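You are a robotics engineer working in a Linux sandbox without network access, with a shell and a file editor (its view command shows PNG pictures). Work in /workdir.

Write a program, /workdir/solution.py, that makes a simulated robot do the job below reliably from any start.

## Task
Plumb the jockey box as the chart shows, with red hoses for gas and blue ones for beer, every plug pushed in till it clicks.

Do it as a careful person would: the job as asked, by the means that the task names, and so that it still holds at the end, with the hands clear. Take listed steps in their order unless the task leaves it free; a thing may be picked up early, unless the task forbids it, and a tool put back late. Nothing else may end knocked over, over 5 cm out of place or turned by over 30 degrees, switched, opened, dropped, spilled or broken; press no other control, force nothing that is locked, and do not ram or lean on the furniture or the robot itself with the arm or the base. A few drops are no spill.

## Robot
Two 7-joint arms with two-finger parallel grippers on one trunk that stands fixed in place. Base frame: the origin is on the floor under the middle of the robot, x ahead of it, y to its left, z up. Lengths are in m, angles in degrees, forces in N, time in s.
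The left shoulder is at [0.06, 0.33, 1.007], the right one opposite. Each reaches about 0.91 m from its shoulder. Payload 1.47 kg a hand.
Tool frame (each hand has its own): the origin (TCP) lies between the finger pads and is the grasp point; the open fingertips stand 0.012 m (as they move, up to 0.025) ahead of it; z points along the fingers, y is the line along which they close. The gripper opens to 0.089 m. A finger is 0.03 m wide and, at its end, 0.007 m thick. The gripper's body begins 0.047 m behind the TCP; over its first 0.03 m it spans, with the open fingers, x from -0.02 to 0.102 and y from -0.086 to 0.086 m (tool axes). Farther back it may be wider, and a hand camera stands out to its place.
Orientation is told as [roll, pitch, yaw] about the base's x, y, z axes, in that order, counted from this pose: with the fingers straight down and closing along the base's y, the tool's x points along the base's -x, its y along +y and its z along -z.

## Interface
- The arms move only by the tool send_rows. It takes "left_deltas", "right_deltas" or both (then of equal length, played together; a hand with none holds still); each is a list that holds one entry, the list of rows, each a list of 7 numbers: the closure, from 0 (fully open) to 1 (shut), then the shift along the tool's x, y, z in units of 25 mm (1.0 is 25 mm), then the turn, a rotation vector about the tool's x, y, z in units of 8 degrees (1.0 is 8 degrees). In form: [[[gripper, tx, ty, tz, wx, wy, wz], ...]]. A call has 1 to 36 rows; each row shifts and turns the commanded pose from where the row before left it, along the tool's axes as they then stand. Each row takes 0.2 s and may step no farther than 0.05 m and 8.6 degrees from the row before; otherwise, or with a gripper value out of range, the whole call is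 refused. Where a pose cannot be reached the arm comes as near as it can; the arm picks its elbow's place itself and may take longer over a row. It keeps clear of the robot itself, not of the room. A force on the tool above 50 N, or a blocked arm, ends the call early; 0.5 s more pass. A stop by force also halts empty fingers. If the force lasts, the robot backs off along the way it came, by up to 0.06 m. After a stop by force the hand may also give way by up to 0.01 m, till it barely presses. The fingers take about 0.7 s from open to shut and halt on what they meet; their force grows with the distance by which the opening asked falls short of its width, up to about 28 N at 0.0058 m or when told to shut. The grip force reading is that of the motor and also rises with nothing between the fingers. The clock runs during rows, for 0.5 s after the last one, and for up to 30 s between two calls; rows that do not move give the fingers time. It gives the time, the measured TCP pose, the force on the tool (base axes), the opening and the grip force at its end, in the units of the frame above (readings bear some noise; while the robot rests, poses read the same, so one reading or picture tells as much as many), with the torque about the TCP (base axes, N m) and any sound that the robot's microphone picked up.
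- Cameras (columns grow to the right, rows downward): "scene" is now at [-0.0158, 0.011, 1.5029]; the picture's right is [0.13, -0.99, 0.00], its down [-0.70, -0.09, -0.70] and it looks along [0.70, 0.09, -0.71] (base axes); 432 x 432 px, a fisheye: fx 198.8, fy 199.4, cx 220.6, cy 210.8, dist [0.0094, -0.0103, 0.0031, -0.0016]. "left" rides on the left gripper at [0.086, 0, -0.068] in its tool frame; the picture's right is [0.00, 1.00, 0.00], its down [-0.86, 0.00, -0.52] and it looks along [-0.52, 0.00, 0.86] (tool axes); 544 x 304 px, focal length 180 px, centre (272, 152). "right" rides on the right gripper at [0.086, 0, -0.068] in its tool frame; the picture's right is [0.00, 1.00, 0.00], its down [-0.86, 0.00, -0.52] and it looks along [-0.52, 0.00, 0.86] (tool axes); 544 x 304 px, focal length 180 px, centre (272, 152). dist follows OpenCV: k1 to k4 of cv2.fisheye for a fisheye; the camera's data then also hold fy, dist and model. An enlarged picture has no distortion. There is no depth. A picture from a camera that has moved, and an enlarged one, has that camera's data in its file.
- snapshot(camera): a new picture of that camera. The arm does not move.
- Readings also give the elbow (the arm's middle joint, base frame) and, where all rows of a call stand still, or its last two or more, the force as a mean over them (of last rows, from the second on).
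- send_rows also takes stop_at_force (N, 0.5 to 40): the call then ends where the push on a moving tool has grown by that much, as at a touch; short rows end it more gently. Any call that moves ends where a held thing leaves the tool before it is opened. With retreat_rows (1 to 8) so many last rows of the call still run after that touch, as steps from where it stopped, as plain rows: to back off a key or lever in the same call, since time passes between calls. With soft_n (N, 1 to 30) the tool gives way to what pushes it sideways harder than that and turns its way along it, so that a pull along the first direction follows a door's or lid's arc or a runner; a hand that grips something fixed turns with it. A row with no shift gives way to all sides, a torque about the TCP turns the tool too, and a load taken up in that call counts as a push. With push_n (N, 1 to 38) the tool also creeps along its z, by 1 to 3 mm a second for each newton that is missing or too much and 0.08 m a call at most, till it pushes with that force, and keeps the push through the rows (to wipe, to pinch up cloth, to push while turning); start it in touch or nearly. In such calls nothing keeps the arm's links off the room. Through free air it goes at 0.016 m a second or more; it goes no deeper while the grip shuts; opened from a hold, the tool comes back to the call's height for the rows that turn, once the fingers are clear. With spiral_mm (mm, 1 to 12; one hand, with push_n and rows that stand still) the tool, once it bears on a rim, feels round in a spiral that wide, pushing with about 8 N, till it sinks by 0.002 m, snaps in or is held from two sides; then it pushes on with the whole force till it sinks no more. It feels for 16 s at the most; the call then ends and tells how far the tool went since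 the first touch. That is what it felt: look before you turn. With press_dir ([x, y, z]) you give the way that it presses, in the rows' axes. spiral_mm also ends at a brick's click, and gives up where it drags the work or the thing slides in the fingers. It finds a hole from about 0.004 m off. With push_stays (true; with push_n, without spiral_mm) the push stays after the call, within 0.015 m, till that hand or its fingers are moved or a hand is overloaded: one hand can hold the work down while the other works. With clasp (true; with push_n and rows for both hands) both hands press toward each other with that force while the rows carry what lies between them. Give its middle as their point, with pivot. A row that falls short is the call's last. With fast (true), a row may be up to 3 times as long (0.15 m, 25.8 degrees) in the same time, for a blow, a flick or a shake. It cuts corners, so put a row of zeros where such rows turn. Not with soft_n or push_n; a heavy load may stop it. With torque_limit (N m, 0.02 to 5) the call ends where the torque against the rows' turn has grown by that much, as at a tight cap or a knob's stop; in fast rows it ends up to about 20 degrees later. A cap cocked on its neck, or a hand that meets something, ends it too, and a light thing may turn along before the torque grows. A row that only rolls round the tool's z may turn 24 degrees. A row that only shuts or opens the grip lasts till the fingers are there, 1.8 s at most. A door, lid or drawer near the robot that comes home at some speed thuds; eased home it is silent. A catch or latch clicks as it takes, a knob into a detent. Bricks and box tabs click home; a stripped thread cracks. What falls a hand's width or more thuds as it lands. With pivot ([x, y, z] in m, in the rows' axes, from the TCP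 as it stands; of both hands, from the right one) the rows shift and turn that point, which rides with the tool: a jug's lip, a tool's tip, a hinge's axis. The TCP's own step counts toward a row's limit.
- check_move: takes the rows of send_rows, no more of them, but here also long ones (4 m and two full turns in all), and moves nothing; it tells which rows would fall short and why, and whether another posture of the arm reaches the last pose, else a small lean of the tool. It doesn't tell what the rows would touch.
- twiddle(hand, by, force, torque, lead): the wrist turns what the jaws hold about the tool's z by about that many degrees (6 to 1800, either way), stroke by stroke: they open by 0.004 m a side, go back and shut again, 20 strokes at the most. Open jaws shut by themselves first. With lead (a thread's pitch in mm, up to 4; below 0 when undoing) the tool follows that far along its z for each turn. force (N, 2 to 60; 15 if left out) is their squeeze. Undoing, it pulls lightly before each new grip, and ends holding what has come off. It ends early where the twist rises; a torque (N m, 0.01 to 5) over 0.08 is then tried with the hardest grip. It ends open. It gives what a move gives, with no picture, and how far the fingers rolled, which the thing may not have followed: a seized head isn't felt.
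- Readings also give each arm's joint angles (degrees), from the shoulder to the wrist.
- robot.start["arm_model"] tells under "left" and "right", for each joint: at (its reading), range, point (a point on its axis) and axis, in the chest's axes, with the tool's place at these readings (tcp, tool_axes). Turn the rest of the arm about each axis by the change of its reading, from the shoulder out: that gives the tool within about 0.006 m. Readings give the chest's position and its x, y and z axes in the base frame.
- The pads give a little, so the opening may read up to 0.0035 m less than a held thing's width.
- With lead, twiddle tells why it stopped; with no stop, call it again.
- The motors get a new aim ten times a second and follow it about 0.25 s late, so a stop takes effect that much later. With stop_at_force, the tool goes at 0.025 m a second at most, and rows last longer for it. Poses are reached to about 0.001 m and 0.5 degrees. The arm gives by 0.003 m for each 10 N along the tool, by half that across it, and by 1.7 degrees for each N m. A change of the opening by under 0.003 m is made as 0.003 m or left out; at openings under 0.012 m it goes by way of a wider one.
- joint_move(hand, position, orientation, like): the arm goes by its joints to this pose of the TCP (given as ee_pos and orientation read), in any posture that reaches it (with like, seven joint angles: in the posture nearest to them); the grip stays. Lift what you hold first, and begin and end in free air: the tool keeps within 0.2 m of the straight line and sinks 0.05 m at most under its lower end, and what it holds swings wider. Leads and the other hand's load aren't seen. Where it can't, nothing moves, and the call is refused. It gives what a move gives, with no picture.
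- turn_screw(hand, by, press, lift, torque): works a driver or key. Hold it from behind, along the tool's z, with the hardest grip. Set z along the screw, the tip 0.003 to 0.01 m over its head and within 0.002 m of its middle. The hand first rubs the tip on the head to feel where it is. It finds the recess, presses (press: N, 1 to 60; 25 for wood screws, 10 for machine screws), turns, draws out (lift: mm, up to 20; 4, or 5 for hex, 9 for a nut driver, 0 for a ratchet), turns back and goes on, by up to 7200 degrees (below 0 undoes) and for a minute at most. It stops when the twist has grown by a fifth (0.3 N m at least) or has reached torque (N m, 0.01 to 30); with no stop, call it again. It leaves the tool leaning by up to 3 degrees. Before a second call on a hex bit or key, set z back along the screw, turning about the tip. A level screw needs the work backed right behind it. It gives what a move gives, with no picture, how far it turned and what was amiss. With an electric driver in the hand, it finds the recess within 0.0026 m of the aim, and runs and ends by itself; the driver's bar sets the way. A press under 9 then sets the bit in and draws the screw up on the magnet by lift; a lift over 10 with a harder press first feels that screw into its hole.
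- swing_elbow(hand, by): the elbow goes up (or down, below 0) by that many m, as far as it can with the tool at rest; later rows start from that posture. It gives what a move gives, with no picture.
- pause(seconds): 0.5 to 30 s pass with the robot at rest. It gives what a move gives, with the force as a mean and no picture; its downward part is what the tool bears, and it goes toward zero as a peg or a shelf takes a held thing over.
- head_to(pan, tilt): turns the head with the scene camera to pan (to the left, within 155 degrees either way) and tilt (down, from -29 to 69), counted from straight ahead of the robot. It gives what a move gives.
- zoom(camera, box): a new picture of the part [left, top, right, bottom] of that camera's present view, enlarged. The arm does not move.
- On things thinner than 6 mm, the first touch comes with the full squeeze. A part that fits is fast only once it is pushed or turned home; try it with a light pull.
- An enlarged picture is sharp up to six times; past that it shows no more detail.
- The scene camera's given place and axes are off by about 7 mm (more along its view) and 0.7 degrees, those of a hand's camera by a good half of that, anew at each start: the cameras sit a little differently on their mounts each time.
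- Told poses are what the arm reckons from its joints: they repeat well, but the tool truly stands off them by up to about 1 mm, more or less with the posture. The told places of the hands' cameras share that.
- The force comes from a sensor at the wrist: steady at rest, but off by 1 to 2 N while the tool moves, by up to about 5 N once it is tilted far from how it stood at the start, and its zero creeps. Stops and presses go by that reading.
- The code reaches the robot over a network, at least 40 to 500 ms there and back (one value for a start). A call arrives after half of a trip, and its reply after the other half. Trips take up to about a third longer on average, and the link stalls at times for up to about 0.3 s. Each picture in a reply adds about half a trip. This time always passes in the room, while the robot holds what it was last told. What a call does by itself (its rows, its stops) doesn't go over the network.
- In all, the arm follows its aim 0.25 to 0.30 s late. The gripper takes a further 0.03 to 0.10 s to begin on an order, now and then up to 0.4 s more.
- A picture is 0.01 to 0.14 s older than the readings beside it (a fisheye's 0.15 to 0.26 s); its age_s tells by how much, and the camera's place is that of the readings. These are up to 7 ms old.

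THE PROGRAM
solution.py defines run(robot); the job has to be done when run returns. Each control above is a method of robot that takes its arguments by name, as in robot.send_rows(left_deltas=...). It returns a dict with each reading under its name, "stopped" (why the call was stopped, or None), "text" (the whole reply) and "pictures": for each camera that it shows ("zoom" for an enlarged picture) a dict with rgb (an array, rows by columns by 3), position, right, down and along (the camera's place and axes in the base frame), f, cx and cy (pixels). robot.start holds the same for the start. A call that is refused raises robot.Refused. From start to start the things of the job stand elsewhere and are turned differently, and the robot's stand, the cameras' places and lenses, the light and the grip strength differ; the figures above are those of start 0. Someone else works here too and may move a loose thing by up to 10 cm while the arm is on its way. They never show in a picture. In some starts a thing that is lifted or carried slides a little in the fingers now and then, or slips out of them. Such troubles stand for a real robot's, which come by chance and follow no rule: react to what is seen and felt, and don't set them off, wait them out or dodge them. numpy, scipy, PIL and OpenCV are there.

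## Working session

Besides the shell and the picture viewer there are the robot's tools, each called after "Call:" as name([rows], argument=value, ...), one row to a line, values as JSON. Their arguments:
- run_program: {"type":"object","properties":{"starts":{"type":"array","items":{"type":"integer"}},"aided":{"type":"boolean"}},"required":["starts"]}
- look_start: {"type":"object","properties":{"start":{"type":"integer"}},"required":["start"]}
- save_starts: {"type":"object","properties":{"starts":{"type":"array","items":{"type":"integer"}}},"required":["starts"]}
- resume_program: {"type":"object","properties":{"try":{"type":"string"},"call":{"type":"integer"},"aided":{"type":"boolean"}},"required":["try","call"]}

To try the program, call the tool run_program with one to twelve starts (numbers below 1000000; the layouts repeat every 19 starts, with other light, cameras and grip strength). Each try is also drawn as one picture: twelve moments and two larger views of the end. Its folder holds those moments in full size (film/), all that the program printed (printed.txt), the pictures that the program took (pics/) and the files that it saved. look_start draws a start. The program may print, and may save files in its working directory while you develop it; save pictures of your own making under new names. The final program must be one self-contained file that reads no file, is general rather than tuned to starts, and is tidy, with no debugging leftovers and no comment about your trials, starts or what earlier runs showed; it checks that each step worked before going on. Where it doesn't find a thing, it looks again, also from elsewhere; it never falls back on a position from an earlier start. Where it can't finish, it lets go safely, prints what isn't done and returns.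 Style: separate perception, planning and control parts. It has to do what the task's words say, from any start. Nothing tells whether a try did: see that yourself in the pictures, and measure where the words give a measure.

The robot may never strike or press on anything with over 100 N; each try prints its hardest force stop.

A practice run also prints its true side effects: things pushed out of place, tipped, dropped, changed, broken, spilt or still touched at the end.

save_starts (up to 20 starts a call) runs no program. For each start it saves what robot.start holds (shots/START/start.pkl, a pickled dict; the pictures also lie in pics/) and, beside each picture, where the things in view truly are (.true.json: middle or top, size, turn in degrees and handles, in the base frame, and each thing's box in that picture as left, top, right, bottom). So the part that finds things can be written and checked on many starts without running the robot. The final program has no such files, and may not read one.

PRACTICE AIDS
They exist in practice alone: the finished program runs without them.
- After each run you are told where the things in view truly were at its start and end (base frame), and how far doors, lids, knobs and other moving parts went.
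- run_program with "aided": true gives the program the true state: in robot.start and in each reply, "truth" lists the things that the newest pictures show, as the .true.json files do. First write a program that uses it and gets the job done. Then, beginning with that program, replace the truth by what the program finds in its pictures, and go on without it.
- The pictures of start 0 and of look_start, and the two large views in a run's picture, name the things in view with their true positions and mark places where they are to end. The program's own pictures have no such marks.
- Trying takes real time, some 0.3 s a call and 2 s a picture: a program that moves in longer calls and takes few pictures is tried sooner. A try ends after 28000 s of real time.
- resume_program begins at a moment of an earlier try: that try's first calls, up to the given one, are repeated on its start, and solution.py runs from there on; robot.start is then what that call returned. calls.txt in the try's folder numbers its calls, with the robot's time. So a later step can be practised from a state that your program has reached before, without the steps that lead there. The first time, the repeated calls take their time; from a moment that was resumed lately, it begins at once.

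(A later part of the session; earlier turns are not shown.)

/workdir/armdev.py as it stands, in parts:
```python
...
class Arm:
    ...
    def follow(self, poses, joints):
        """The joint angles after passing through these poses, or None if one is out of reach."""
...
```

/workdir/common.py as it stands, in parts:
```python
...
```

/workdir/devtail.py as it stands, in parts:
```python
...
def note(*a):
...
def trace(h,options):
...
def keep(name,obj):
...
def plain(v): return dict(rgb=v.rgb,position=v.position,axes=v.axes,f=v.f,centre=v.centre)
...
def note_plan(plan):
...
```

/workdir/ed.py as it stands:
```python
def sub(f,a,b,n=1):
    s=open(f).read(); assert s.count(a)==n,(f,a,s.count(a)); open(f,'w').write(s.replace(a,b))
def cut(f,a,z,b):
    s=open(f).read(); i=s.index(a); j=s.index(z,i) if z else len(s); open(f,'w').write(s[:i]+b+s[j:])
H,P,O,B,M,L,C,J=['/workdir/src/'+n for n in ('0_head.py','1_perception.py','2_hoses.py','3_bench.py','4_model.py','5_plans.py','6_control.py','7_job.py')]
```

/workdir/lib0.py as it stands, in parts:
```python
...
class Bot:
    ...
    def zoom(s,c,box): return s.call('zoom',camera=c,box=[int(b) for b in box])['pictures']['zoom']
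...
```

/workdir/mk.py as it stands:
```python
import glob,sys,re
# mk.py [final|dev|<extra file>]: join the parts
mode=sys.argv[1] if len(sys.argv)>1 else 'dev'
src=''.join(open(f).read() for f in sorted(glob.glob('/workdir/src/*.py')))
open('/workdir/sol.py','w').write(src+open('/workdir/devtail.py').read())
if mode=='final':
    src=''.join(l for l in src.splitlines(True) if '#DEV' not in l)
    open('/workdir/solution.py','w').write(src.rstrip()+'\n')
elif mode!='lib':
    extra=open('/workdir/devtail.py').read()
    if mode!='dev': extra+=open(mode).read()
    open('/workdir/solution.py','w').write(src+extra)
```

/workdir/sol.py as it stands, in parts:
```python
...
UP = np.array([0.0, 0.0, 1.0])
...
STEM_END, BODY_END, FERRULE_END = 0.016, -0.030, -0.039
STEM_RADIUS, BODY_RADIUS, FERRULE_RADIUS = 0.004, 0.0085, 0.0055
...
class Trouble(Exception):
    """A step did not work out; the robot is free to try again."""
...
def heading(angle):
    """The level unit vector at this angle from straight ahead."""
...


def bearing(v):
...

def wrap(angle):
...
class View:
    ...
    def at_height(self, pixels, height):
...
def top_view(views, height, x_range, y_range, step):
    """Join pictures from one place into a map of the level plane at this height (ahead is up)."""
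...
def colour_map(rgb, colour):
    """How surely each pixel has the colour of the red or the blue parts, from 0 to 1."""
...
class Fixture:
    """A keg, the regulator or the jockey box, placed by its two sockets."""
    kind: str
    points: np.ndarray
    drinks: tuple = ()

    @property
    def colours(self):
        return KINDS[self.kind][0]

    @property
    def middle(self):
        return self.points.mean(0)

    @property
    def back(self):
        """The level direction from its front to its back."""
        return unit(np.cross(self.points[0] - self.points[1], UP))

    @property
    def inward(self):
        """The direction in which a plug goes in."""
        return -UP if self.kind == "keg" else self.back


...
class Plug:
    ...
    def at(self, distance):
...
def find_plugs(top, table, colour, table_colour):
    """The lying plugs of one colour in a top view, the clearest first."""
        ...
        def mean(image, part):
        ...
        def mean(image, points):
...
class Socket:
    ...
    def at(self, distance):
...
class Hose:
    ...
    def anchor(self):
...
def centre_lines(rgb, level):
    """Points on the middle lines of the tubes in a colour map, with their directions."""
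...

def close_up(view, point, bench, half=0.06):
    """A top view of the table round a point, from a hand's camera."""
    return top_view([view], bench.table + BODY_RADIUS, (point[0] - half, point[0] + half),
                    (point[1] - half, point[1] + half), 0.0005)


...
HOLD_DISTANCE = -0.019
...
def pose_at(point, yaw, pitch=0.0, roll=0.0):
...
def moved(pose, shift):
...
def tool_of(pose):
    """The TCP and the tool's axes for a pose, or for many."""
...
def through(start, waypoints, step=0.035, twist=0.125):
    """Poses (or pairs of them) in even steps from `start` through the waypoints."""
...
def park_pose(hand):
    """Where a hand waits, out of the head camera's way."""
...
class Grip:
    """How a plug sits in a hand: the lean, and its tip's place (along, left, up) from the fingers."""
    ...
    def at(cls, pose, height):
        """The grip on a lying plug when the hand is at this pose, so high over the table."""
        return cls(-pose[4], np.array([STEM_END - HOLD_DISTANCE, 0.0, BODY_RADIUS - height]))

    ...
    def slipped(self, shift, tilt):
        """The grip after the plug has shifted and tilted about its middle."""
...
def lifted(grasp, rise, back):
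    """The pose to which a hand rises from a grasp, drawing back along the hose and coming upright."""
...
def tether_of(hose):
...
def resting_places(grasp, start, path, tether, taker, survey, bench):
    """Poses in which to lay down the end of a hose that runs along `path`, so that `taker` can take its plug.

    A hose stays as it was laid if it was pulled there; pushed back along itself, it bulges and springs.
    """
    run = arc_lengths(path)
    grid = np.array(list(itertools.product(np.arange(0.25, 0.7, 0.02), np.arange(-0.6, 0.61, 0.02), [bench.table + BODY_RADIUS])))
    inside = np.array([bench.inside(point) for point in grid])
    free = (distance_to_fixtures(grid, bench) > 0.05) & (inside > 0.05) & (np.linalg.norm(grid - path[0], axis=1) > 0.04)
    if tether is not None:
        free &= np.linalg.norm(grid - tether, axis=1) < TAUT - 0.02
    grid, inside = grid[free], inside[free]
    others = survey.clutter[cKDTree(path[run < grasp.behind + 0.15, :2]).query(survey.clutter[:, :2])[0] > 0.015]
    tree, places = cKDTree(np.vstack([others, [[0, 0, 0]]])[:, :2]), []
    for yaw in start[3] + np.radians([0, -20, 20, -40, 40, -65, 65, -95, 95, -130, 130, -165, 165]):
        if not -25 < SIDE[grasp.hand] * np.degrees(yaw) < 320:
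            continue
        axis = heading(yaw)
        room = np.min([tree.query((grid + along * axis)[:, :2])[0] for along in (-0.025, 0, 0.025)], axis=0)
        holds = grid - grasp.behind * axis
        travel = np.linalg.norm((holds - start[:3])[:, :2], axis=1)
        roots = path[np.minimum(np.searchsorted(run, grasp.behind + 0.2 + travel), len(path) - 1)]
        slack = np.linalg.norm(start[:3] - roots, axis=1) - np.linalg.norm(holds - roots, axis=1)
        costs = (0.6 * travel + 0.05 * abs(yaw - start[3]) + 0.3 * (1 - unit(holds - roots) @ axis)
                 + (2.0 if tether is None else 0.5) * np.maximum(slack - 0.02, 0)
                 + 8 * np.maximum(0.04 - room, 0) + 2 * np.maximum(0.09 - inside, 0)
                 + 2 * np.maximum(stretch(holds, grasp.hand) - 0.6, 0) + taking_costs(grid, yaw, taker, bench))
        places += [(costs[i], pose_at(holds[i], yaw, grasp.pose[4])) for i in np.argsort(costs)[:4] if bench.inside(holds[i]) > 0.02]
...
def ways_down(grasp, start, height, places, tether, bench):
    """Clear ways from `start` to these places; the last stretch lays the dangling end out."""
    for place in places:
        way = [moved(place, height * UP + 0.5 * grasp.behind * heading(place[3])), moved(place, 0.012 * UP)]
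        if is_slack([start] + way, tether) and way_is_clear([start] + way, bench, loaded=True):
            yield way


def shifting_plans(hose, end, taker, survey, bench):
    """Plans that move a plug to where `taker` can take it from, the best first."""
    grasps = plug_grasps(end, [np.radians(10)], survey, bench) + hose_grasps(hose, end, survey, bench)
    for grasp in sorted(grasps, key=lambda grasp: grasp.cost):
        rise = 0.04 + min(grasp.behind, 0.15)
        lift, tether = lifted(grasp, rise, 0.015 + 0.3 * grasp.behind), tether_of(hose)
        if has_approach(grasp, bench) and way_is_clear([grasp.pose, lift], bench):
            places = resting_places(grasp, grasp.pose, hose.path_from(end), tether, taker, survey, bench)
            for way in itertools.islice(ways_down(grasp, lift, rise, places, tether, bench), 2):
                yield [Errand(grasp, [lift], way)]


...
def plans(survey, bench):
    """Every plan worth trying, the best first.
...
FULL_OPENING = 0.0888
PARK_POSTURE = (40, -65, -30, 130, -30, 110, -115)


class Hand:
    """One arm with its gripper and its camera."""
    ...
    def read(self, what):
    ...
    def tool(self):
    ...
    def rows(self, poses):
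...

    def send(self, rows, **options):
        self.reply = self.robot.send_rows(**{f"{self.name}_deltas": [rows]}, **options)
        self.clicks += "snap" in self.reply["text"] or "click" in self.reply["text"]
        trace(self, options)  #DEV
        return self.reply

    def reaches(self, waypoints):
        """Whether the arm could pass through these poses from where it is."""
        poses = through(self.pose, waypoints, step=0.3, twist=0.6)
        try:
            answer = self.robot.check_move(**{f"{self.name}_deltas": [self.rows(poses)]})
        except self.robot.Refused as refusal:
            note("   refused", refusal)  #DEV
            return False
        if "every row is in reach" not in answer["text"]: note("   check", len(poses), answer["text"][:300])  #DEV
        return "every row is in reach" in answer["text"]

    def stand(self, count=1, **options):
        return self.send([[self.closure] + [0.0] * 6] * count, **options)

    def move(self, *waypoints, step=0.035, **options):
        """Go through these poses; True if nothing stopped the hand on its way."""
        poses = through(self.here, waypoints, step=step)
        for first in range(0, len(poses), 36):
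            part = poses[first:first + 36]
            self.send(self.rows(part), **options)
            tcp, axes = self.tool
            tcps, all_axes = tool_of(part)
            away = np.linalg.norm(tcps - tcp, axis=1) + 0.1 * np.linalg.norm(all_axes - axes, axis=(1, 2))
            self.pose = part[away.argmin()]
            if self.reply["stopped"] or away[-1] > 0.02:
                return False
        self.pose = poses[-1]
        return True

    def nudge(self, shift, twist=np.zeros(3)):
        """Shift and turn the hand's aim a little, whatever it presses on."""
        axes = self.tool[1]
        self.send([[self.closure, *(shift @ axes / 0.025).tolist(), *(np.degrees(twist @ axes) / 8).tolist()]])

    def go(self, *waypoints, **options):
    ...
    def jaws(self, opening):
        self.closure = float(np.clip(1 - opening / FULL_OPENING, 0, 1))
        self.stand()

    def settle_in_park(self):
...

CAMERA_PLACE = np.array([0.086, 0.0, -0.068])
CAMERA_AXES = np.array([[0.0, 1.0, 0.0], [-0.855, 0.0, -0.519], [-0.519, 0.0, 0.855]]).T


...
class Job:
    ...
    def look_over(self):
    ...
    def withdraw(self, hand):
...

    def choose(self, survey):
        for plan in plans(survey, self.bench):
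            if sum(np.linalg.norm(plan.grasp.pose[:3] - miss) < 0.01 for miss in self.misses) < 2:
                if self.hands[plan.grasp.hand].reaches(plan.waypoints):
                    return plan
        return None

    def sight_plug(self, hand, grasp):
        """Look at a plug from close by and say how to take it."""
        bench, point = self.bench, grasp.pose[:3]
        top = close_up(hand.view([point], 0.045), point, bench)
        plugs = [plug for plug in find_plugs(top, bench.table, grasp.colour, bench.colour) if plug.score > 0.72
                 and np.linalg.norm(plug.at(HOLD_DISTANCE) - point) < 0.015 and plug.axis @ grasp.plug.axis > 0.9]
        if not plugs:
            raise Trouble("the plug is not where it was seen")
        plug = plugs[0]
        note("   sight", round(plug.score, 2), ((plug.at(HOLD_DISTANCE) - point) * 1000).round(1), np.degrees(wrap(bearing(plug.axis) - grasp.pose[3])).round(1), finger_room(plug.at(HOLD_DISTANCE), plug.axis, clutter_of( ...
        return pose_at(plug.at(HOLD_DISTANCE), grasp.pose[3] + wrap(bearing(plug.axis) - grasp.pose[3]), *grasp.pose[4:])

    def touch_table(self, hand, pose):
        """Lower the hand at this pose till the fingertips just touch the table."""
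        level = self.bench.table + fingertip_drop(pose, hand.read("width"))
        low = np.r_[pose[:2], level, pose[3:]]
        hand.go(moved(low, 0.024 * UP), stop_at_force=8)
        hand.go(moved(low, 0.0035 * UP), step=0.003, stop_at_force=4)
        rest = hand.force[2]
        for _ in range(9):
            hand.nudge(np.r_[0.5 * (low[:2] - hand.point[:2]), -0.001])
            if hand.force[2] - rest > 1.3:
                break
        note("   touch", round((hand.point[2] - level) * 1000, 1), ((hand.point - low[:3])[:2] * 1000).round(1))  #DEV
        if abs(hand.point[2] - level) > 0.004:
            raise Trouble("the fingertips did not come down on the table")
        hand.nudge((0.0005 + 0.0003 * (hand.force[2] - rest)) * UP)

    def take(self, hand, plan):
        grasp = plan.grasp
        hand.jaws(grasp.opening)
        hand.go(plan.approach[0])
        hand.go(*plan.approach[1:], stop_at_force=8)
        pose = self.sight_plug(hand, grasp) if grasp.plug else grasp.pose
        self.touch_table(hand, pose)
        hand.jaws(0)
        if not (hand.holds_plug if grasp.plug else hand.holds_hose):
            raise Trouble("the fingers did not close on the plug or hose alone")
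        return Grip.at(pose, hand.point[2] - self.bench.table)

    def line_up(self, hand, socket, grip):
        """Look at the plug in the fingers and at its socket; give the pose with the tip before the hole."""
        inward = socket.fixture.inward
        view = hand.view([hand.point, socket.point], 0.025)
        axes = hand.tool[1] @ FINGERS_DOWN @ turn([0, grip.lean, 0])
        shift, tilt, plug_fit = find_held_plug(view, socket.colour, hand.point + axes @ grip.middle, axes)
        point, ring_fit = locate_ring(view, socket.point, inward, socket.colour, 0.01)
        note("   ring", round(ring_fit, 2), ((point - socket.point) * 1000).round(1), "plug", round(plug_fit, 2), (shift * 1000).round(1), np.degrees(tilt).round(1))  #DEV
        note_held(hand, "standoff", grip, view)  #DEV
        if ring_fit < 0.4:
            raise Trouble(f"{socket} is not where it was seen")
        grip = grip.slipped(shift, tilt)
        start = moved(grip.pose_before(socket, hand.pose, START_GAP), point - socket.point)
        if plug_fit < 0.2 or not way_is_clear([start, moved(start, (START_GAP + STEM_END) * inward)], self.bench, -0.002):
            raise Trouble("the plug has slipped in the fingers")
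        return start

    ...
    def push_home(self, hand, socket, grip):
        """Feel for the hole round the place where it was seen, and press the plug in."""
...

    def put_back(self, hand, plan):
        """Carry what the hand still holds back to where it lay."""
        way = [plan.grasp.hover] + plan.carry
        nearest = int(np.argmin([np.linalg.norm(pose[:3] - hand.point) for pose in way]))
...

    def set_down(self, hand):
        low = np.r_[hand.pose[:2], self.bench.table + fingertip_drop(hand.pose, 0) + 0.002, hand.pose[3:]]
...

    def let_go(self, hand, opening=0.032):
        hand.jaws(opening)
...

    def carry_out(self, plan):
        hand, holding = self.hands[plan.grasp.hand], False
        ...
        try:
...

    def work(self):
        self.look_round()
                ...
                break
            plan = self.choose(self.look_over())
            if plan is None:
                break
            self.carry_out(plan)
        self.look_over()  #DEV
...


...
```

```bash
cd /workdir && python - <<'E'
from ed import *
cut(C,'    def send(self, rows','    def reaches','''    def send(self, rows, **options):
        send_together([self], [rows], **options)

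''')
cut(C,'    def stand(self','    def nudge','''    def move(self, *waypoints, **options):
        return move_together([self], [waypoints], **options)

''')
sub(C,'''        self.stand()
''','''        self.send([[self.closure] + [0.0] * 6])
''')
sub(C,'''CAMERA_PLACE = np.array([0.086, 0.0, -0.068])
CAMERA_AXES = np.array([[0.0, 1.0, 0.0], [-0.855, 0.0, -0.519], [-0.519, 0.0, 0.855]]).T
''','''def send_together(hands, rows, **options):
    reply = hands[0].robot.send_rows(**{f"{hand.name}_deltas": [some] for hand, some in zip(hands, rows)}, **options)
    for hand in hands:
        hand.reply = reply
        hand.clicks += "snap" in reply["text"] or "click" in reply["text"]
        trace(hand, options)  #DEV


def move_together(hands, ways, step=0.035, **options):
    """Take the hands through their waypoints in step; True if nothing stopped them on the way."""
    poses = through(np.array([hand.here for hand in hands]), np.swapaxes(ways, 0, 1), step=step)
    for first in range(0, len(poses), 36):
        parts = np.swapaxes(poses[first:first + 36], 0, 1)
        send_together(hands, [hand.rows(part) for hand, part in zip(hands, parts)], **options)
        arrived = [hand.follow(part) for hand, part in zip(hands, parts)]
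        if hands[0].reply["stopped"] or not all(arrived):
            return False
    return True
''')
sub(C,'''    def move(self, *waypoints''','''    def follow(self, poses):
        """Note at which of these poses the hand has come to stand; True if it is the last one."""
        (tcp, axes), (tcps, all_axes) = self.tool, tool_of(poses)
        away = np.linalg.norm(tcps - tcp, axis=1) + 0.1 * np.linalg.norm(all_axes - axes, axis=(1, 2))
        arrived = away[-1] < 0.02
        self.pose = poses[-1 if arrived and not self.reply["stopped"] else away.argmin()]
        return arrived

    def move(self, *waypoints''')
sub(C,'''PARK_POSTURE = (40, -65, -30, 130, -30, 110, -115)
''','''PARK_POSTURE = (40, -65, -30, 130, -30, 110, -115)
CAMERA_PLACE = np.array([0.086, 0.0, -0.068])
CAMERA_AXES = np.array([[0.0, 1.0, 0.0], [-0.855, 0.0, -0.519], [-0.519, 0.0, 0.855]]).T
''')
sub(B,'''def close_up(view, point, bench, half=0.06):
    """A top view of the table round a point, from a hand's camera."""
    return top_view([view], bench.table + BODY_RADIUS, (point[0] - half, point[0] + half),
                    (point[1] - half, point[1] + half), 0.0005)
''','''def close_up(view, point, step, half=0.06):
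    """A top view of what lies round a point at its height, from a hand's camera."""
    return top_view([view], point[2], (point[0] - half, point[0] + half), (point[1] - half, point[1] + half), step)


def plug_near(view, point, yaw, colour, bench):
    """The plug that lies about here, in a picture from close by; None if there is none."""
    plugs = find_plugs(close_up(view, point, 0.0005), point[2] - BODY_RADIUS, colour, bench.colour)
    return next((plug for plug in plugs if plug.score > 0.72 and plug.axis @ heading(yaw) > 0.9
                 and np.linalg.norm(plug.at(HOLD_DISTANCE) - point) < 0.015), None)


def hose_near(view, point, yaw, colour):
    """The point and the bearing of the hose that runs about here, in a picture from close by."""
    top = close_up(view, point, 0.001)
    level = colour_map(top.rgb, colour)
    if level.max() <= 0.5:
        return None
    pixels, angles = centre_lines(top.rgb, level)
    points, turns = top.at_height(pixels, point[2]), wrap(2 * (-angles - np.pi / 2 - yaw)) / 2
    misfits = np.linalg.norm(points - point, axis=1) / 0.015 + np.abs(turns) / 0.8
    if not len(points) or misfits.min() > 1.3:
        return None
    near = (np.linalg.norm(points - points[misfits.argmin()], axis=1) < 0.007) & (np.abs(turns - turns[misfits.argmin()]) < 0.3)
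    return points[near].mean(0), yaw + turns[near].mean()
''')
cut(J,'    def choose(self','    def touch_table','''    def choose(self, survey):
        for plan in plans(survey, self.bench):
            if all(sum(np.linalg.norm(errand.grasp.pose[:3] - miss) < 0.01 for miss in self.misses) < 2
                   and self.hands[errand.grasp.hand].reaches(errand.waypoints) for errand in plan):
                return plan
        return None

    def sight(self, hand, grasp):
        """Look at a plug or hose from close by and say at which pose to take it."""
        point, yaw = grasp.pose[:3], grasp.pose[3]
        view = hand.view([point], 0.045)
        if grasp.plug:
            plug = plug_near(view, point, yaw, grasp.colour, self.bench)
            found = plug and (plug.at(HOLD_DISTANCE), yaw + wrap(bearing(plug.axis) - yaw))
        else:
            found = hose_near(view, point, yaw, grasp.colour)
        note_sight(view, grasp, found)  #DEV
        if not found:
            raise Trouble(f"the {grasp.colour} hose does not lie where it was seen")
        return pose_at(*found, *grasp.pose[4:])

''')
cut(J,'    def take(self','    def line_up','''    def take(self, hand, grasp):
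        hand.jaws(grasp.opening)
        hand.go(grasp.approach[0])
        hand.go(*grasp.approach[1:], stop_at_force=8)
        pose = self.sight(hand, grasp)
        self.touch_table(hand, pose)
        hand.jaws(0)
        if not (hand.holds_plug if grasp.plug else hand.holds_hose):
            raise Trouble("the fingers did not close on the plug or hose alone")
        return Grip.at(pose, hand.point[2] - self.bench.table)

''')
cut(J,'    def put_back(self','    def set_down','''    def go_back(self, hands, ways):
        """Lead the hands back along these ways from where they have come to."""
        nearest = int(np.argmin([np.linalg.norm(pose[:3] - hands[0].point) for pose in ways[0]]))
        return move_together(hands, [way[nearest::-1] for way in ways], stop_at_force=10)

    def put_back(self, errands):
        """Lay a hose back to where it lay."""
        hands = [self.hands[errand.grasp.hand] for errand in errands]
        if hands and self.go_back(hands, [[moved(errand.grasp.pose, 0.015 * UP)] + errand.lift for errand in errands]):
            for hand in hands:
                self.set_down(hand)

    def put_aside(self, errand, anchor, survey):
        """Lay down the free end of a hose that is plugged in at `anchor`."""
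        hand, tether = self.hands[errand.grasp.hand], anchor.at(FERRULE_END)
        path = np.linspace(hand.point, tether, 100)
        places = resting_places(errand.grasp, hand.pose, path, tether, hand.name, survey, self.bench)
        way = next((way for way in ways_down(errand.grasp, hand.pose, 0.06, places, tether, self.bench) if hand.reaches(way)), None)
        if way and hand.move(*way, stop_at_force=10):
            self.set_down(hand)

''')
cut(J,'    def carry_out(self','    def work','''    def deliver(self, hand, errand, grip):
        try:
            hand.go(*errand.carry, stop_at_force=10)
            if errand.socket:
                self.push_home(hand, errand.socket, grip)
            else:
                self.set_down(hand)
        except Trouble:
            self.go_back([hand], [errand.lift[-1:] + errand.carry])
            raise

    def carry_out(self, plan, survey):
        hands, grips, under_way = [self.hands[errand.grasp.hand] for errand in plan], [], []
        note_plan(plan)  #DEV
        try:
            for hand, errand in zip(hands, plan):
                self.busy = errand
                grips.append(self.take(hand, errand.grasp))
            under_way = list(plan)
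            if not move_together(hands, [errand.lift for errand in plan], stop_at_force=8):
                raise Trouble("the hose could not be lifted")
            note_scene(self)  #DEV
            for hand, errand, grip in zip(hands, plan, grips):
                self.busy = errand
                self.deliver(hand, errand, grip)
                note_scene(self)  #DEV
                under_way.remove(errand)
                self.leave(hand, errand.grasp.opening)
        except Trouble as trouble:
            print(f"{trouble}; trying again")
            note("TROUBLE", trouble)  #DEV
            note_scene(self)  #DEV
            self.misses.append(self.busy.grasp.pose[:3])
            holding = [errand for errand in under_way if self.hands[errand.grasp.hand].read("width") > 0.002]
            if holding and plan[0].socket and plan[0].socket.filled:
                self.put_aside(holding[0], plan[0].socket, survey)
            else:
                self.put_back(holding)
            for hand, errand in zip(hands, plan):
                self.leave(hand, errand.grasp.opening)

''')
cut(J,'    def let_go(self','    def deliver','''    def leave(self, hand, opening):
        """Let go, back off along the fingers and go to wait."""
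        if np.linalg.norm(hand.point - park_pose(hand.name)[:3]) > 0.02:
            hand.jaws(opening)
            hand.move(moved(hand.here, -0.08 * hand.tool[1][:, 2]), stop_at_force=8)
            self.withdraw(hand)

''')
sub(J,'''            plan = self.choose(self.look_over())
            if plan is None:
                break
            self.carry_out(plan)''','''            survey = self.look_over()
            plan = self.choose(survey)
            if plan is None:
                break
            self.carry_out(plan, survey)''')
sub(M,'BODY_RADIUS - height]))','BODY_RADIUS - height]))')
sub(J,'''        grip = grip.slipped(shift, tilt)
''','''        grip = grip.slipped(shift + [0, 0, 0.0005], tilt)
''')
# virtual plug for long tails
sub(L,'''    @property
    def hover(self):''','''    @property
    def lead(self):
        """How far ahead of the fingers the hose follows where they point."""
        return min(self.behind, 0.11)

    @property
    def hover(self):''')
sub(L,'''(inside > 0.05) & (np.linalg.norm(grid - path[0], axis=1) > 0.04)''','''(inside > 0.05)
    free &= np.linalg.norm(grid - path[np.searchsorted(run, grasp.behind - grasp.lead)], axis=1) > 0.04 + 0.2 * grasp.behind''')
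sub(L,'holds = grid - grasp.behind * axis','holds = grid - grasp.lead * axis')
sub(L,'0.5 * grasp.behind * heading(place[3])','0.5 * grasp.lead * heading(place[3])')
sub(L,'''        rise = 0.04 + min(grasp.behind, 0.15)
        lift, tether = lifted(grasp, rise, 0.015 + 0.3 * grasp.behind), tether_of(hose)''','''        rise = 0.04 + 0.8 * grasp.lead
        lift, tether = lifted(grasp, rise, 0.015 + 0.2 * grasp.lead), tether_of(hose)''')
open('/workdir/devtail.py','a').write('''_S=[0,0]
def note_sight(view,grasp,found):
    _S[0]+=1
    if found: note(f'   sight{_S[0]:02d}',((found[0]-grasp.pose[:3])*1000).round(1),np.degrees(found[1]-grasp.pose[3]).round(1))
    else: note(f'   sight{_S[0]:02d} none')
    keep(f'sight{_S[0]:02d}',dict(view=plain(view),pose=grasp.pose,colour=grasp.colour,plug=grasp.plug is not None))
def note_scene(job):
    _S[1]+=1
    a=job.head.robot.zoom(camera='scene',box=[60,70,380,300])['pictures']['zoom']['rgb']
    cv2.imwrite(f'scene{_S[1]:02d}.jpg',a[:,:,::-1]); note(f'   scene{_S[1]:02d} call',getattr(job.head.robot,'_n',''))
''')
E
sed -i 's/^            l=l.replace(. socket of the.*$/            pass/; s/^            l=re.sub(r.(\\d\\.\\d\\d).*$/            pass/' sm.py; cat sm.py | sed -n 10,16p; python mk.py dev; python t16.py 0 3 9 10 | cut -c1-150
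```

```text
            out+=f'\n S{m[1]}@{m[2]} c{c[0]:.0f},{c[1]:.0f}'+(' NONE' if 'none' in l else '')
        elif l.startswith('PLAN'):
            pass
            pass
            out+=' '+l[5:]
        elif l.startswith('   mouth'): out+=' m'+l.split()[-1]
        elif l.startswith('   pressed'): out+=' P'+' '.join(l.split()[1:4]).replace('True','+').replace('False','-')+re.sub(r'\s+',' ',re.findall(r'\[.*?\]',l)[0])
== 0 ['r0.0', 'r0.0', 'b0.0', 'b0.0']
   L b(0.49,0.43,91) o32 -> box-cider@-0 & R b(0.49,-0.25,-90) o32 -> keg-cider@-120 0s
   L r(0.54,0.43,89) o32 -> reg-cider@-0 & R r(0.52,-0.25,-92) o32 -> keg-cider@-150 0s
   L r hose0.23(0.65,0.01,271) o26 -> (0.55,0.01,271) 0s
== 3 ['r0.0', 'r1.3', 'b0.0', 'b2.8']
   L b(0.38,0.18,102) o32 -> box-cider@-0 & R b(0.51,-0.50,-78) o32 -> keg-cider@-120 0s
   R r hose0.39(0.44,-0.01,-76) o26 -> (0.40,-0.09,-96) 0s
== 9 ['r0.0', 'r0.0', 'b0.0', 'b0.0']
   L b(0.34,0.24,95) o32 -> box-cider@-0 & R b(0.39,-0.43,-84,r9) o27 -> keg-cider@-120 0s
   R r(0.32,-0.32,-89) o32 -> reg-stout@-0 & L r(0.30,0.35,92) o32 -> keg-stout@120 0s
   R b(0.23,-0.47,-93) o32 -> box-stout@-0 & L b(0.26,0.20,87) o32 -> keg-stout@160 0s
   L r hose0.33(0.41,0.01,283) o26 -> (0.34,0.03,263) 0s
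== 10 ['r0.0', 'r1.3', 'b0.0', 'b0.4']
   L b(0.26,0.25,92) o32 -> box-cider@-0 & R b(0.28,-0.43,-89) o32 -> keg-cider@-120 0s
   L r hose0.21(0.41,0.11,87) o26 -> (0.32,0.11,107) 0s
```

Call:
run_program(starts=[78,83,85,89,92,93])

```text
start 78: the program ran to its end; ended at 643 s after 369 calls; force stops 0; side effects: none; picture: runs/023_start78/film.png
truly, at the start (base frame, m): blue hose middle [0.357, -0.087, 0.744]; blue hose plug middle [0.347, 0.259, 0.748], turned 180.0 degrees; blue hose plug middle [0.365, -0.432, 0.748], turned 177.0 degrees; red hose middle [0.396, 0.034, 0.744]; red hose plug middle [0.369, 0.379, 0.748], turned -178.0 degrees; red hose plug middle [0.424, -0.31, 0.748], turned -178.0 degrees; blue hose middle [0.496, -0.144, 0.746]; blue hose plug middle [0.518, 0.194, 0.748], turned -91.0 degrees; blue hose plug middle [0.497, -0.482, 0.748], turned -155.0 degrees; red hose middle [0.478, 0.038, 0.746]; red hose plug middle [0.475, 0.383, 0.748], turned -166.0 degrees; red hose plug middle [0.491, -0.307, 0.748], turned -154.0 degrees
truly, at the end (base frame, m): blue hose middle [0.504, -0.205, 0.886]; blue hose plug middle [0.556, -0.162, 0.8], turned -83.0 degrees; blue hose plug middle [0.627, -0.389, 0.917], turned -120.0 degrees; red hose middle [0.477, 0.237, 0.815]; red hose plug middle [0.615, 0.306, 0.917], turned -60.0 degrees; red hose plug middle [0.583, 0.121, 0.792], turned -85.0 degrees; blue hose middle [0.499, 0.063, 0.831]; blue hose plug middle [0.615, 0.254, 0.917], turned -29.0 degrees; blue hose plug middle [0.559, -0.093, 0.8], turned -81.0 degrees; red hose middle [0.508, -0.122, 0.848]; red hose plug middle [0.591, 0.058, 0.792], turned -79.0 degrees; red hose plug middle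 [0.623, -0.337, 0.917], turned -150.0 degrees
not done: []

start 83: the program ran to its end; ended at 719 s after 445 calls; force stops 0; side effects: none; picture: runs/023_start83/film.png
truly, at the start (base frame, m): blue hose middle [0.435, -0.003, 0.744]; blue hose plug middle [0.401, 0.342, 0.748], turned 173.0 degrees; blue hose plug middle [0.467, -0.346, 0.748], turned -174.0 degrees; red hose middle [0.475, 0.15, 0.744]; red hose plug middle [0.47, 0.495, 0.748], turned 166.0 degrees; red hose plug middle [0.483, -0.196, 0.748], turned 157.0 degrees; blue hose middle [0.508, 0.038, 0.744]; blue hose plug middle [0.499, 0.384, 0.748], turned -180.0 degrees; blue hose plug middle [0.515, -0.307, 0.748], turned 178.0 degrees; red hose middle [0.542, 0.129, 0.744]; red hose plug middle [0.542, 0.474, 0.748], turned 178.0 degrees; red hose plug middle [0.543, -0.217, 0.748], turned 178.0 degrees; small cider keg middle [0.658, -0.267, 0.823], turned -91.0 degrees
truly, at the end (base frame, m): blue hose middle [0.536, 0.184, 0.852]; blue hose plug middle [0.655, 0.357, 0.917], turned -30.0 degrees; blue hose plug middle [0.617, -0.006, 0.8], turned -175.0 degrees; red hose middle [0.562, -0.024, 0.863]; red hose plug middle [0.615, 0.178, 0.792], turned -58.0 degrees; red hose plug middle [0.655, -0.239, 0.917], turned -150.0 degrees; blue hose middle [0.6, -0.064, 0.875]; blue hose plug middle [0.619, -0.075, 0.8], turned -53.0 degrees; blue hose plug middle [0.657, -0.291, 0.917], turned -118.0 degrees; red hose middle [0.599, 0.211, 0.885]; red hose plug middle [0.658, 0.409, 0.917], turned -64.0 degrees; red hose plug middle [0.623, 0.241, 0.792], turned -97.0 degrees
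not done: []

start 85: the program ran to its end; ended at 1038 s after 637 calls; force stops 0; side effects: none; picture: runs/023_start85/film.png
truly, at the start (base frame, m): blue hose middle [0.262, -0.126, 0.744]; blue hose plug middle [0.283, 0.219, 0.748], turned 175.0 degrees; blue hose plug middle [0.24, -0.47, 0.748], turned 173.0 degrees; red hose middle [0.325, 0.025, 0.744]; red hose plug middle [0.318, 0.371, 0.748], turned 179.0 degrees; red hose plug middle [0.332, -0.32, 0.748], turned 179.0 degrees; blue hose middle [0.379, -0.092, 0.744]; blue hose plug middle [0.358, 0.253, 0.748], turned -166.0 degrees; blue hose plug middle [0.4, -0.436, 0.748], turned -155.0 degrees; red hose middle [0.431, 0.028, 0.744]; red hose plug middle [0.411, 0.368, 0.748], turned 179.0 degrees; red hose plug middle [0.46, -0.312, 0.748], turned 128.0 degrees; twin gas regulator middle [0.604, 0.111, 0.873], turned -88.0 degrees; small stout keg middle [0.543, 0.289, 0.823], turned -85.0 degrees
truly, at the end (base frame, m): blue hose middle [0.409, 0.127, 0.82]; blue hose plug middle [0.545, 0.263, 0.917], turned -60.0 degrees; blue hose plug middle [0.476, -0.091, 0.8], turned -154.0 degrees; red hose middle [0.442, -0.143, 0.846]; red hose plug middle [0.515, 0.076, 0.792], turned -42.0 degrees; red hose plug middle [0.529, -0.349, 0.917], turned -150.0 degrees; blue hose middle [0.407, -0.292, 0.831]; blue hose plug middle [0.471, -0.161, 0.8], turned -88.0 degrees; blue hose plug middle [0.526, -0.401, 0.917], turned -112.0 degrees; red hose middle [0.413, 0.206, 0.843]; red hose plug middle [0.541, 0.314, 0.917], turned 30.0 degrees; red hose plug middle [0.512, 0.14, 0.792], turned -87.0 degrees
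the hose could not be lifted; trying again
the hose could not be lifted; trying again
not done: []

start 89: the program ran to its end; ended at 1221 s after 626 calls; force stops 1, the hardest at 63 N; side effects: none; picture: runs/023_start89/film.png
truly, at the start (base frame, m): blue hose middle [0.288, -0.192, 0.744]; blue hose plug middle [0.265, 0.153, 0.748], turned -178.0 degrees; blue hose plug middle [0.308, -0.537, 0.748], turned -180.0 degrees; red hose middle [0.334, 0.018, 0.744]; red hose plug middle [0.329, 0.364, 0.748], turned 174.0 degrees; red hose plug middle [0.34, -0.328, 0.748], turned 142.0 degrees; blue hose middle [0.383, -0.17, 0.744]; blue hose plug middle [0.36, 0.175, 0.748], turned 52.0 degrees; blue hose plug middle [0.391, -0.513, 0.748], turned 127.0 degrees; red hose middle [0.413, -0.13, 0.746]; red hose plug middle [0.401, 0.208, 0.748], turned -156.0 degrees; red hose plug middle [0.339, -0.464, 0.748], turned 170.0 degrees; twin gas regulator middle [0.576, 0.053, 0.873], turned -83.0 degrees; small stout keg middle [0.515, 0.23, 0.823], turned -90.0 degrees; jockey box middle [0.68, -0.188, 0.874], turned -94.0 degrees
truly, at the end (base frame, m): blue hose middle [0.409, -0.469, 0.848]; blue hose plug middle [0.489, -0.274, 0.799], turned 12.0 degrees; blue hose plug middle [0.339, -0.518, 0.918], turned 68.0 degrees; red hose middle [0.411, 0.071, 0.88]; red hose plug middle [0.515, 0.256, 0.917], turned -60.0 degrees; red hose plug middle [0.483, 0.074, 0.792], turned -95.0 degrees; blue hose middle [0.363, -0.168, 0.744]; blue hose plug middle [0.328, 0.169, 0.748], turned 78.0 degrees; blue hose plug middle [0.289, -0.471, 0.748], turned -37.0 degrees; red hose middle [0.387, -0.284, 0.838]; red hose plug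 middle [0.49, 0.01, 0.792], turned 99.0 degrees; red hose plug middle [0.35, -0.568, 0.917], turned 95.0 degrees; small cider keg middle [0.344, -0.544, 0.823], turned 102.0 degrees
the blue hose does not lie where it was seen; trying again
the blue hose does not lie where it was seen; trying again
the blue hose does not lie where it was seen; trying again
the right hand was stopped on its way; trying again
the right hand was stopped on its way; trying again
the right hand was stopped on its way; trying again
the right hand was stopped on its way; trying again
the right hand was stopped on its way; trying again
the right hand was stopped on its way; trying again
the right hand was stopped on its way; trying again
the right hand was stopped on its way; trying again
not done: ['the blue stout socket of the box', 'the blue stout socket of the keg']

start 92: the program ran to its end; ended at 658 s after 425 calls; force stops 0; side effects: none; picture: runs/023_start92/film.png
truly, at the start (base frame, m): blue hose middle [0.407, 0.032, 0.746]; blue hose plug middle [0.405, 0.359, 0.748], turned -36.0 degrees; blue hose plug middle [0.45, -0.297, 0.748], turned 81.0 degrees; red hose middle [0.446, 0.095, 0.744]; red hose plug middle [0.491, 0.436, 0.748], turned 165.0 degrees; red hose plug middle [0.392, -0.244, 0.748], turned -176.0 degrees; blue hose middle [0.489, -0.053, 0.744]; blue hose plug middle [0.489, 0.293, 0.748], turned 178.0 degrees; blue hose plug middle [0.487, -0.398, 0.748], turned 176.0 degrees; red hose middle [0.537, 0.053, 0.744]; red hose plug middle [0.54, 0.398, 0.748], turned 177.0 degrees; red hose plug middle [0.534, -0.293, 0.748], turned 177.0 degrees
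truly, at the end (base frame, m): blue hose middle [0.575, -0.11, 0.908]; blue hose plug middle [0.627, -0.079, 0.8], turned -42.0 degrees; blue hose plug middle [0.681, -0.308, 0.917], turned -121.0 degrees; red hose middle [0.529, 0.367, 0.815]; red hose plug middle [0.666, 0.406, 0.917], turned -61.0 degrees; red hose plug middle [0.616, 0.229, 0.792], turned -86.0 degrees; blue hose middle [0.534, 0.168, 0.879]; blue hose plug middle [0.665, 0.353, 0.917], turned -29.0 degrees; blue hose plug middle [0.625, -0.01, 0.8], turned -136.0 degrees; red hose middle [0.539, 0.053, 0.744]; red hose plug middle [0.54, 0.398, 0.748], turned 138.0 degrees; red hose plug middle [0.537, -0.292, 0.748], turned 100.0 degrees
the left hand was stopped on its way; trying again
the right hand was stopped on its way; trying again
the right hand was stopped on its way; trying again
the left hand was stopped on its way; trying again
not done: ['the red cider socket of the regulator', 'the red cider socket of the keg']

start 93: the program ran to its end; ended at 1343 s after 791 calls; force stops 0; side effects: none; picture: runs/023_start93/film.png
truly, at the start (base frame, m): blue hose middle [0.305, -0.047, 0.744]; blue hose plug middle [0.314, 0.299, 0.748], turned 177.0 degrees; blue hose plug middle [0.295, -0.392, 0.748], turned 175.0 degrees; red hose middle [0.395, 0.162, 0.746]; red hose plug middle [0.375, 0.501, 0.748], turned -18.0 degrees; red hose plug middle [0.448, -0.177, 0.748], turned 160.0 degrees; blue hose middle [0.374, 0.022, 0.744]; blue hose plug middle [0.4, 0.364, 0.748], turned -175.0 degrees; blue hose plug middle [0.368, -0.323, 0.748], turned -146.0 degrees; red hose middle [0.454, 0.052, 0.744]; red hose plug middle [0.444, 0.397, 0.748],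 turned 179.0 degrees; red hose plug middle [0.464, -0.294, 0.748], turned 179.0 degrees; small cider keg middle [0.565, -0.275, 0.823], turned -90.0 degrees; jockey box middle [0.721, -0.045, 0.874], turned -91.0 degrees
truly, at the end (base frame, m): blue hose middle [0.422, -0.197, 0.839]; blue hose plug middle [0.538, -0.076, 0.8], turned 88.0 degrees; blue hose plug middle [0.565, -0.301, 0.917], turned -30.0 degrees; red hose middle [0.433, 0.266, 0.866]; red hose plug middle [0.575, 0.399, 0.917], turned -61.0 degrees; red hose plug middle [0.549, 0.24, 0.792], turned -100.0 degrees; blue hose middle [0.34, 0.096, 0.744]; blue hose plug middle [0.411, 0.423, 0.748], turned 166.0 degrees; blue hose plug middle [0.384, -0.24, 0.748], turned 44.0 degrees; red hose middle [0.384, -0.02, 0.757]; red hose plug middle [0.54, 0.177, 0.792], turned 6.0 degrees; red hose plug middle [0.389, -0.349, 0.751], turned -91.0 degrees
the left hand was stopped on its way; trying again
the left hand was stopped on its way; trying again
the hose could not be lifted; trying again
the hose could not be lifted; trying again
the left hand was stopped on its way; trying again
the right hand was stopped on its way; trying again
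the right hand was stopped on its way; trying again
the plug has slipped in the fingers; trying again
the red hose does not lie where it was seen; trying again
not done: ['the blue stout socket of the box', 'the red cider socket of the keg', 'the blue stout socket of the keg']
```

```bash
cd /workdir && cat > sm.py <<'E'
import sys,re,glob
# short summary of logs
for d in sys.argv[1:]:
    d=sorted(glob.glob(f'/workdir/runs/*_start{d}'))[-1]
    print('==',d[-12:],end=''); out=''
    for l in open(d+'/log.txt'):
        l=l.rstrip()
        if l.startswith('SURVEY'):
            m=re.match(r'SURVEY (\d+) call (\d*) (\{.*?\})',l); c=list(eval(m[3].replace('inf','999')).values())
            out+=f'\n S{m[1]}@{m[2]}'+(f' c{c[0]:.0f},{c[1]:.0f}' if any(0<x<25 for x in c) else '')+(' NONE' if 'none' in l else '')
        elif l.startswith('PLAN'): out+=' '+l[5:].replace('0.','.').replace(' o32','').replace('@-0','').replace(' -> ','>')
        elif l.startswith('   mouth'): out+=' m'+l.split()[-1] if not 3<float(l.split()[-1])<8 else ''
        elif l.startswith('   pressed'):
            t=l.split(); out+=' P'+t[1]+('+' if t[2]=='True' else '-'+t[3])
        elif l.startswith('   ring'):
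            t=l.split('plug')[1]; v=[float(x) for x in re.findall(r'-?\d+\.?\d*',t)]
            if float(l.split()[1])<0.6: out+=' r'+l.split()[1]
            if v[0]<0.24 or max(map(abs,v[1:4]))>3 or abs(v[4])>6: out+=' h'+re.sub(r'\s+',' ',t).strip()
        elif l.startswith('   check'): out+='x'
        elif l.startswith('   scene'): last=l.split()[0][5:]; out+=f' s{last}' if out.rstrip()[-1:]=='!' else ''
        elif not l.startswith(('   ','table','{')): out+=' !'+l.replace('TROUBLE ','').replace('the ','')[:60]+'!'
    print(out)
E
python sm.py 85 89 92 93; python svm.py 89 1 2 3 4 5 6 7 8 9 10 11 12
```

```text
== /023_start85
 S1@64 L b(.36,.24,94)>box-cider & R b(.40,-.43,-84,r9) o27>keg-cider@-120 P8+ P5+
 S2@141 NONE R b(.24,-.46,-93)>box-stout & L b(.28,.21,87) o27>keg-stout@120 !hose could not be lifted! s04
 S3@191 NONE R b(.24,-.46,-93)>box-stout & L b(.28,.21,86)>keg-stout@120 m0.3 P5+ P5+
 S4@268 NONE L r hose.33(.43,.02,281) o26>(.29,.01,261)
 S5@302 c1,0 NONE L r hose.36(.29,.01,91) o18>(.37,.13,91)
 S6@335 NONE R r hose.15(.40,-.04,-46) o18>(.35,-.16,-66)
 S7@367 c10,0 NONE L r hose.18(.37,.11,53) o18>(.36,.15,73)
 S8@400 c10,0 NONE R r(.44,-.22,-17,r9) o27>reg-stout & L r(.44,.27,51,r-9) o27>keg-stout@120 !hose could not be lifted! s16
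 S9@450 c10,0 NONE R r(.44,-.22,-16,r9) o27>reg-stout & L r(.44,.27,53)>keg-stout@120 m2.7 P8+ P8+
 S10@530 NONE R r hose.06(.33,-.25,-90) o26>(.37,-.24,-70)
 S11@562 L r(.32,.36,84)>reg-cider & R r(.39,-.30,-67)>keg-cider@-150 P8+ P4+
 S12@638
== /023_start89
 S1@67 R r(.34,-.32,-89) o23>reg-stout & L r(.33,.36,91)>keg-stout@120 P5+ P5+
 S2@141 L b(.27,.15,94)>box-cider & R b(.30,-.53,-86)>keg-cider@-120 h0.21 [ 0.8 0.8 -0.7] 1.0 P8+ P5+
 S3@220 R r hose.23(.44,-.02,-273) o26>(.30,-.02,-253)
 S4@254 L r(.40,.17,47)>reg-cider & R r(.36,-.47,-93)>keg-cider@-150 P5+ h0.21 [ 0.1 1.1 -1. ] -0.9 P4+
 S5@329 R b(.39,-.50,-89,r9) o27>box-stout & L b(.33,.16,95)>keg-stout@150 !blue hose does not lie where it was seen! s12
 S6@369 R b(.39,-.50,-91,r9) o27>box-stout & L b(.33,.16,95)>keg-stout@150 !blue hose does not lie where it was seen! s13
 S7@408 R b hose.09(.44,-.31,21) o18>(.33,.11,21) !blue hose does not lie where it was seen! s14
 S8@429 R b hose.23(.34,-.41,-309) o26>(.31,-.27,-269) !right hand was stopped on its way! s15
 S9@454 R b hose.23(.34,-.41,-309) o26>(.31,-.27,-269) !right hand was stopped on its way! s16
 S10@479 R b hose.24(.33,-.42,-311) o26>(.31,-.27,-271) !right hand was stopped on its way! s17
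 S11@503 R b hose.24(.33,-.42,-311) o26>(.31,-.27,-271) !right hand was stopped on its way! s18
 S12@527 R b hose.13(.40,-.34,-307) o18>(.32,-.27,-267) !right hand was stopped on its way! s19
 S13@552 R b(.29,-.46,-132)>box-stout !right hand was stopped on its way! s20
 S14@572 R b(.29,-.46,-132)>box-stout !right hand was stopped on its way! s21
 S15@592 R b hose.21(.35,-.40,-311) o18>(.31,-.27,-271) !right hand was stopped on its way! s22
 S16@617
 S17@627
== /023_start92
 S1@67 R r(.53,-.28,-91)>reg-stout@17 & L r(.54,.39,90,r-9) o27>keg-stout@120 !left hand was stopped on its way! s01
 S2@108 R r(.53,-.28,-91)>reg-stout@17 & L r(.54,.39,90,r-9) o27>keg-stout@120 !right hand was stopped on its way! s02
 S3@132 R r(.53,-.28,-91)>reg-stout@17 & L r(.54,.39,90,r-9) o27>keg-stout@120 !right hand was stopped on its way! s03
 S4@156 L b(.40,.35,78)>box-cider & R b(.45,-.29,-93)>keg-cider@-120 h0.22 [ 0.2 -0.6 0.1] 0.3 P12+ P7+
 S5@240 R r(.39,-.24,-96)>reg-stout@17 & L r(.49,.43,82)>keg-stout@120 P5+ P6+
 S6@315 R b(.49,-.39,-90)>box-stout & L b(.36,.26,129)>keg-stout@150 P6+ P7+
 S7@391 L r(.54,.39,90,r-9) o27>reg-cider !left hand was stopped on its way! s13
 S8@416
 S9@426
== /023_start93
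 S1@67 R r(.45,-.17,-84) o23>reg-stout@9 & L r(.37,.49,87)>keg-stout@120 h0.34 [ 3.1 0.9 -1.2] -0.4 P8+ P5+
 S2@143 c999,15 NONE R r hose.10(.47,-.18,-100) o26>(.43,-.28,-100)
 S3@176 c999,15 NONE L r hose.04(.45,.24,80) o26>(.40,.20,100) !left hand was stopped on its way! s06
 S4@199 c999,15 NONE L r hose.04(.45,.24,81) o26>(.41,.20,121) !left hand was stopped on its way! s07
 S5@222 c999,15 NONE L r hose.06(.45,.23,75) o26>(.41,.30,75)
 S6@255 c999,15 NONE L r(.43,.36,78)>reg-cider & R r(.42,-.30,-90)>keg-cider@-120 !hose could not be lifted! s10
 S7@307 c999,15 NONE L r(.41,.33,52)>reg-cider & R r(.42,-.30,-87)>keg-cider@-120 !hose could not be lifted! s11
 S8@358 L b hose.21(.29,.08,89) o26>(.35,.08,69)
 S9@399 L b hose.12(.35,.17,103) o26>(.30,.27,83)
 S10@432 L b(.31,.39,85)>box-cider & R b(.33,-.28,-83)>keg-cider@-120 h0.22 [-0.1 -0.1 -0.9] 0.3 P5+ P5+
 S11@507 L b hose.06(.34,.29,63) o18>(.38,.37,63) !left hand was stopped on its way! s19
 S12@538 L b hose.06(.34,.29,64) o18>(.38,.37,64)
 S13@580 R b hose.04(.36,-.19,-85) o26>(.35,-.28,-85) !right hand was stopped on its way! s22
 S14@611 R b(.37,-.23,-76)>box-stout & L b(.41,.42,68)>keg-stout@150 !right hand was stopped on its way! s23
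 S15@635 R r hose.10(.41,-.20,-89) o26>(.37,-.22,-89)
 S16@669 L r hose.04(.40,.23,67) o26>(.41,.32,67)
 S17@702 L r(.44,.36,65)>reg-cider & R r(.33,-.29,-93)>keg-cider@-150 P6+ h0.2 [ 0.1 -0.2 -1.8] 1.3 !plug has slipped in fingers! s30
 S18@771 NONE R r(.39,-.34,-99)>keg-cider@-150 !red hose does not lie where it was seen! s31
 S19@792 NONE
```

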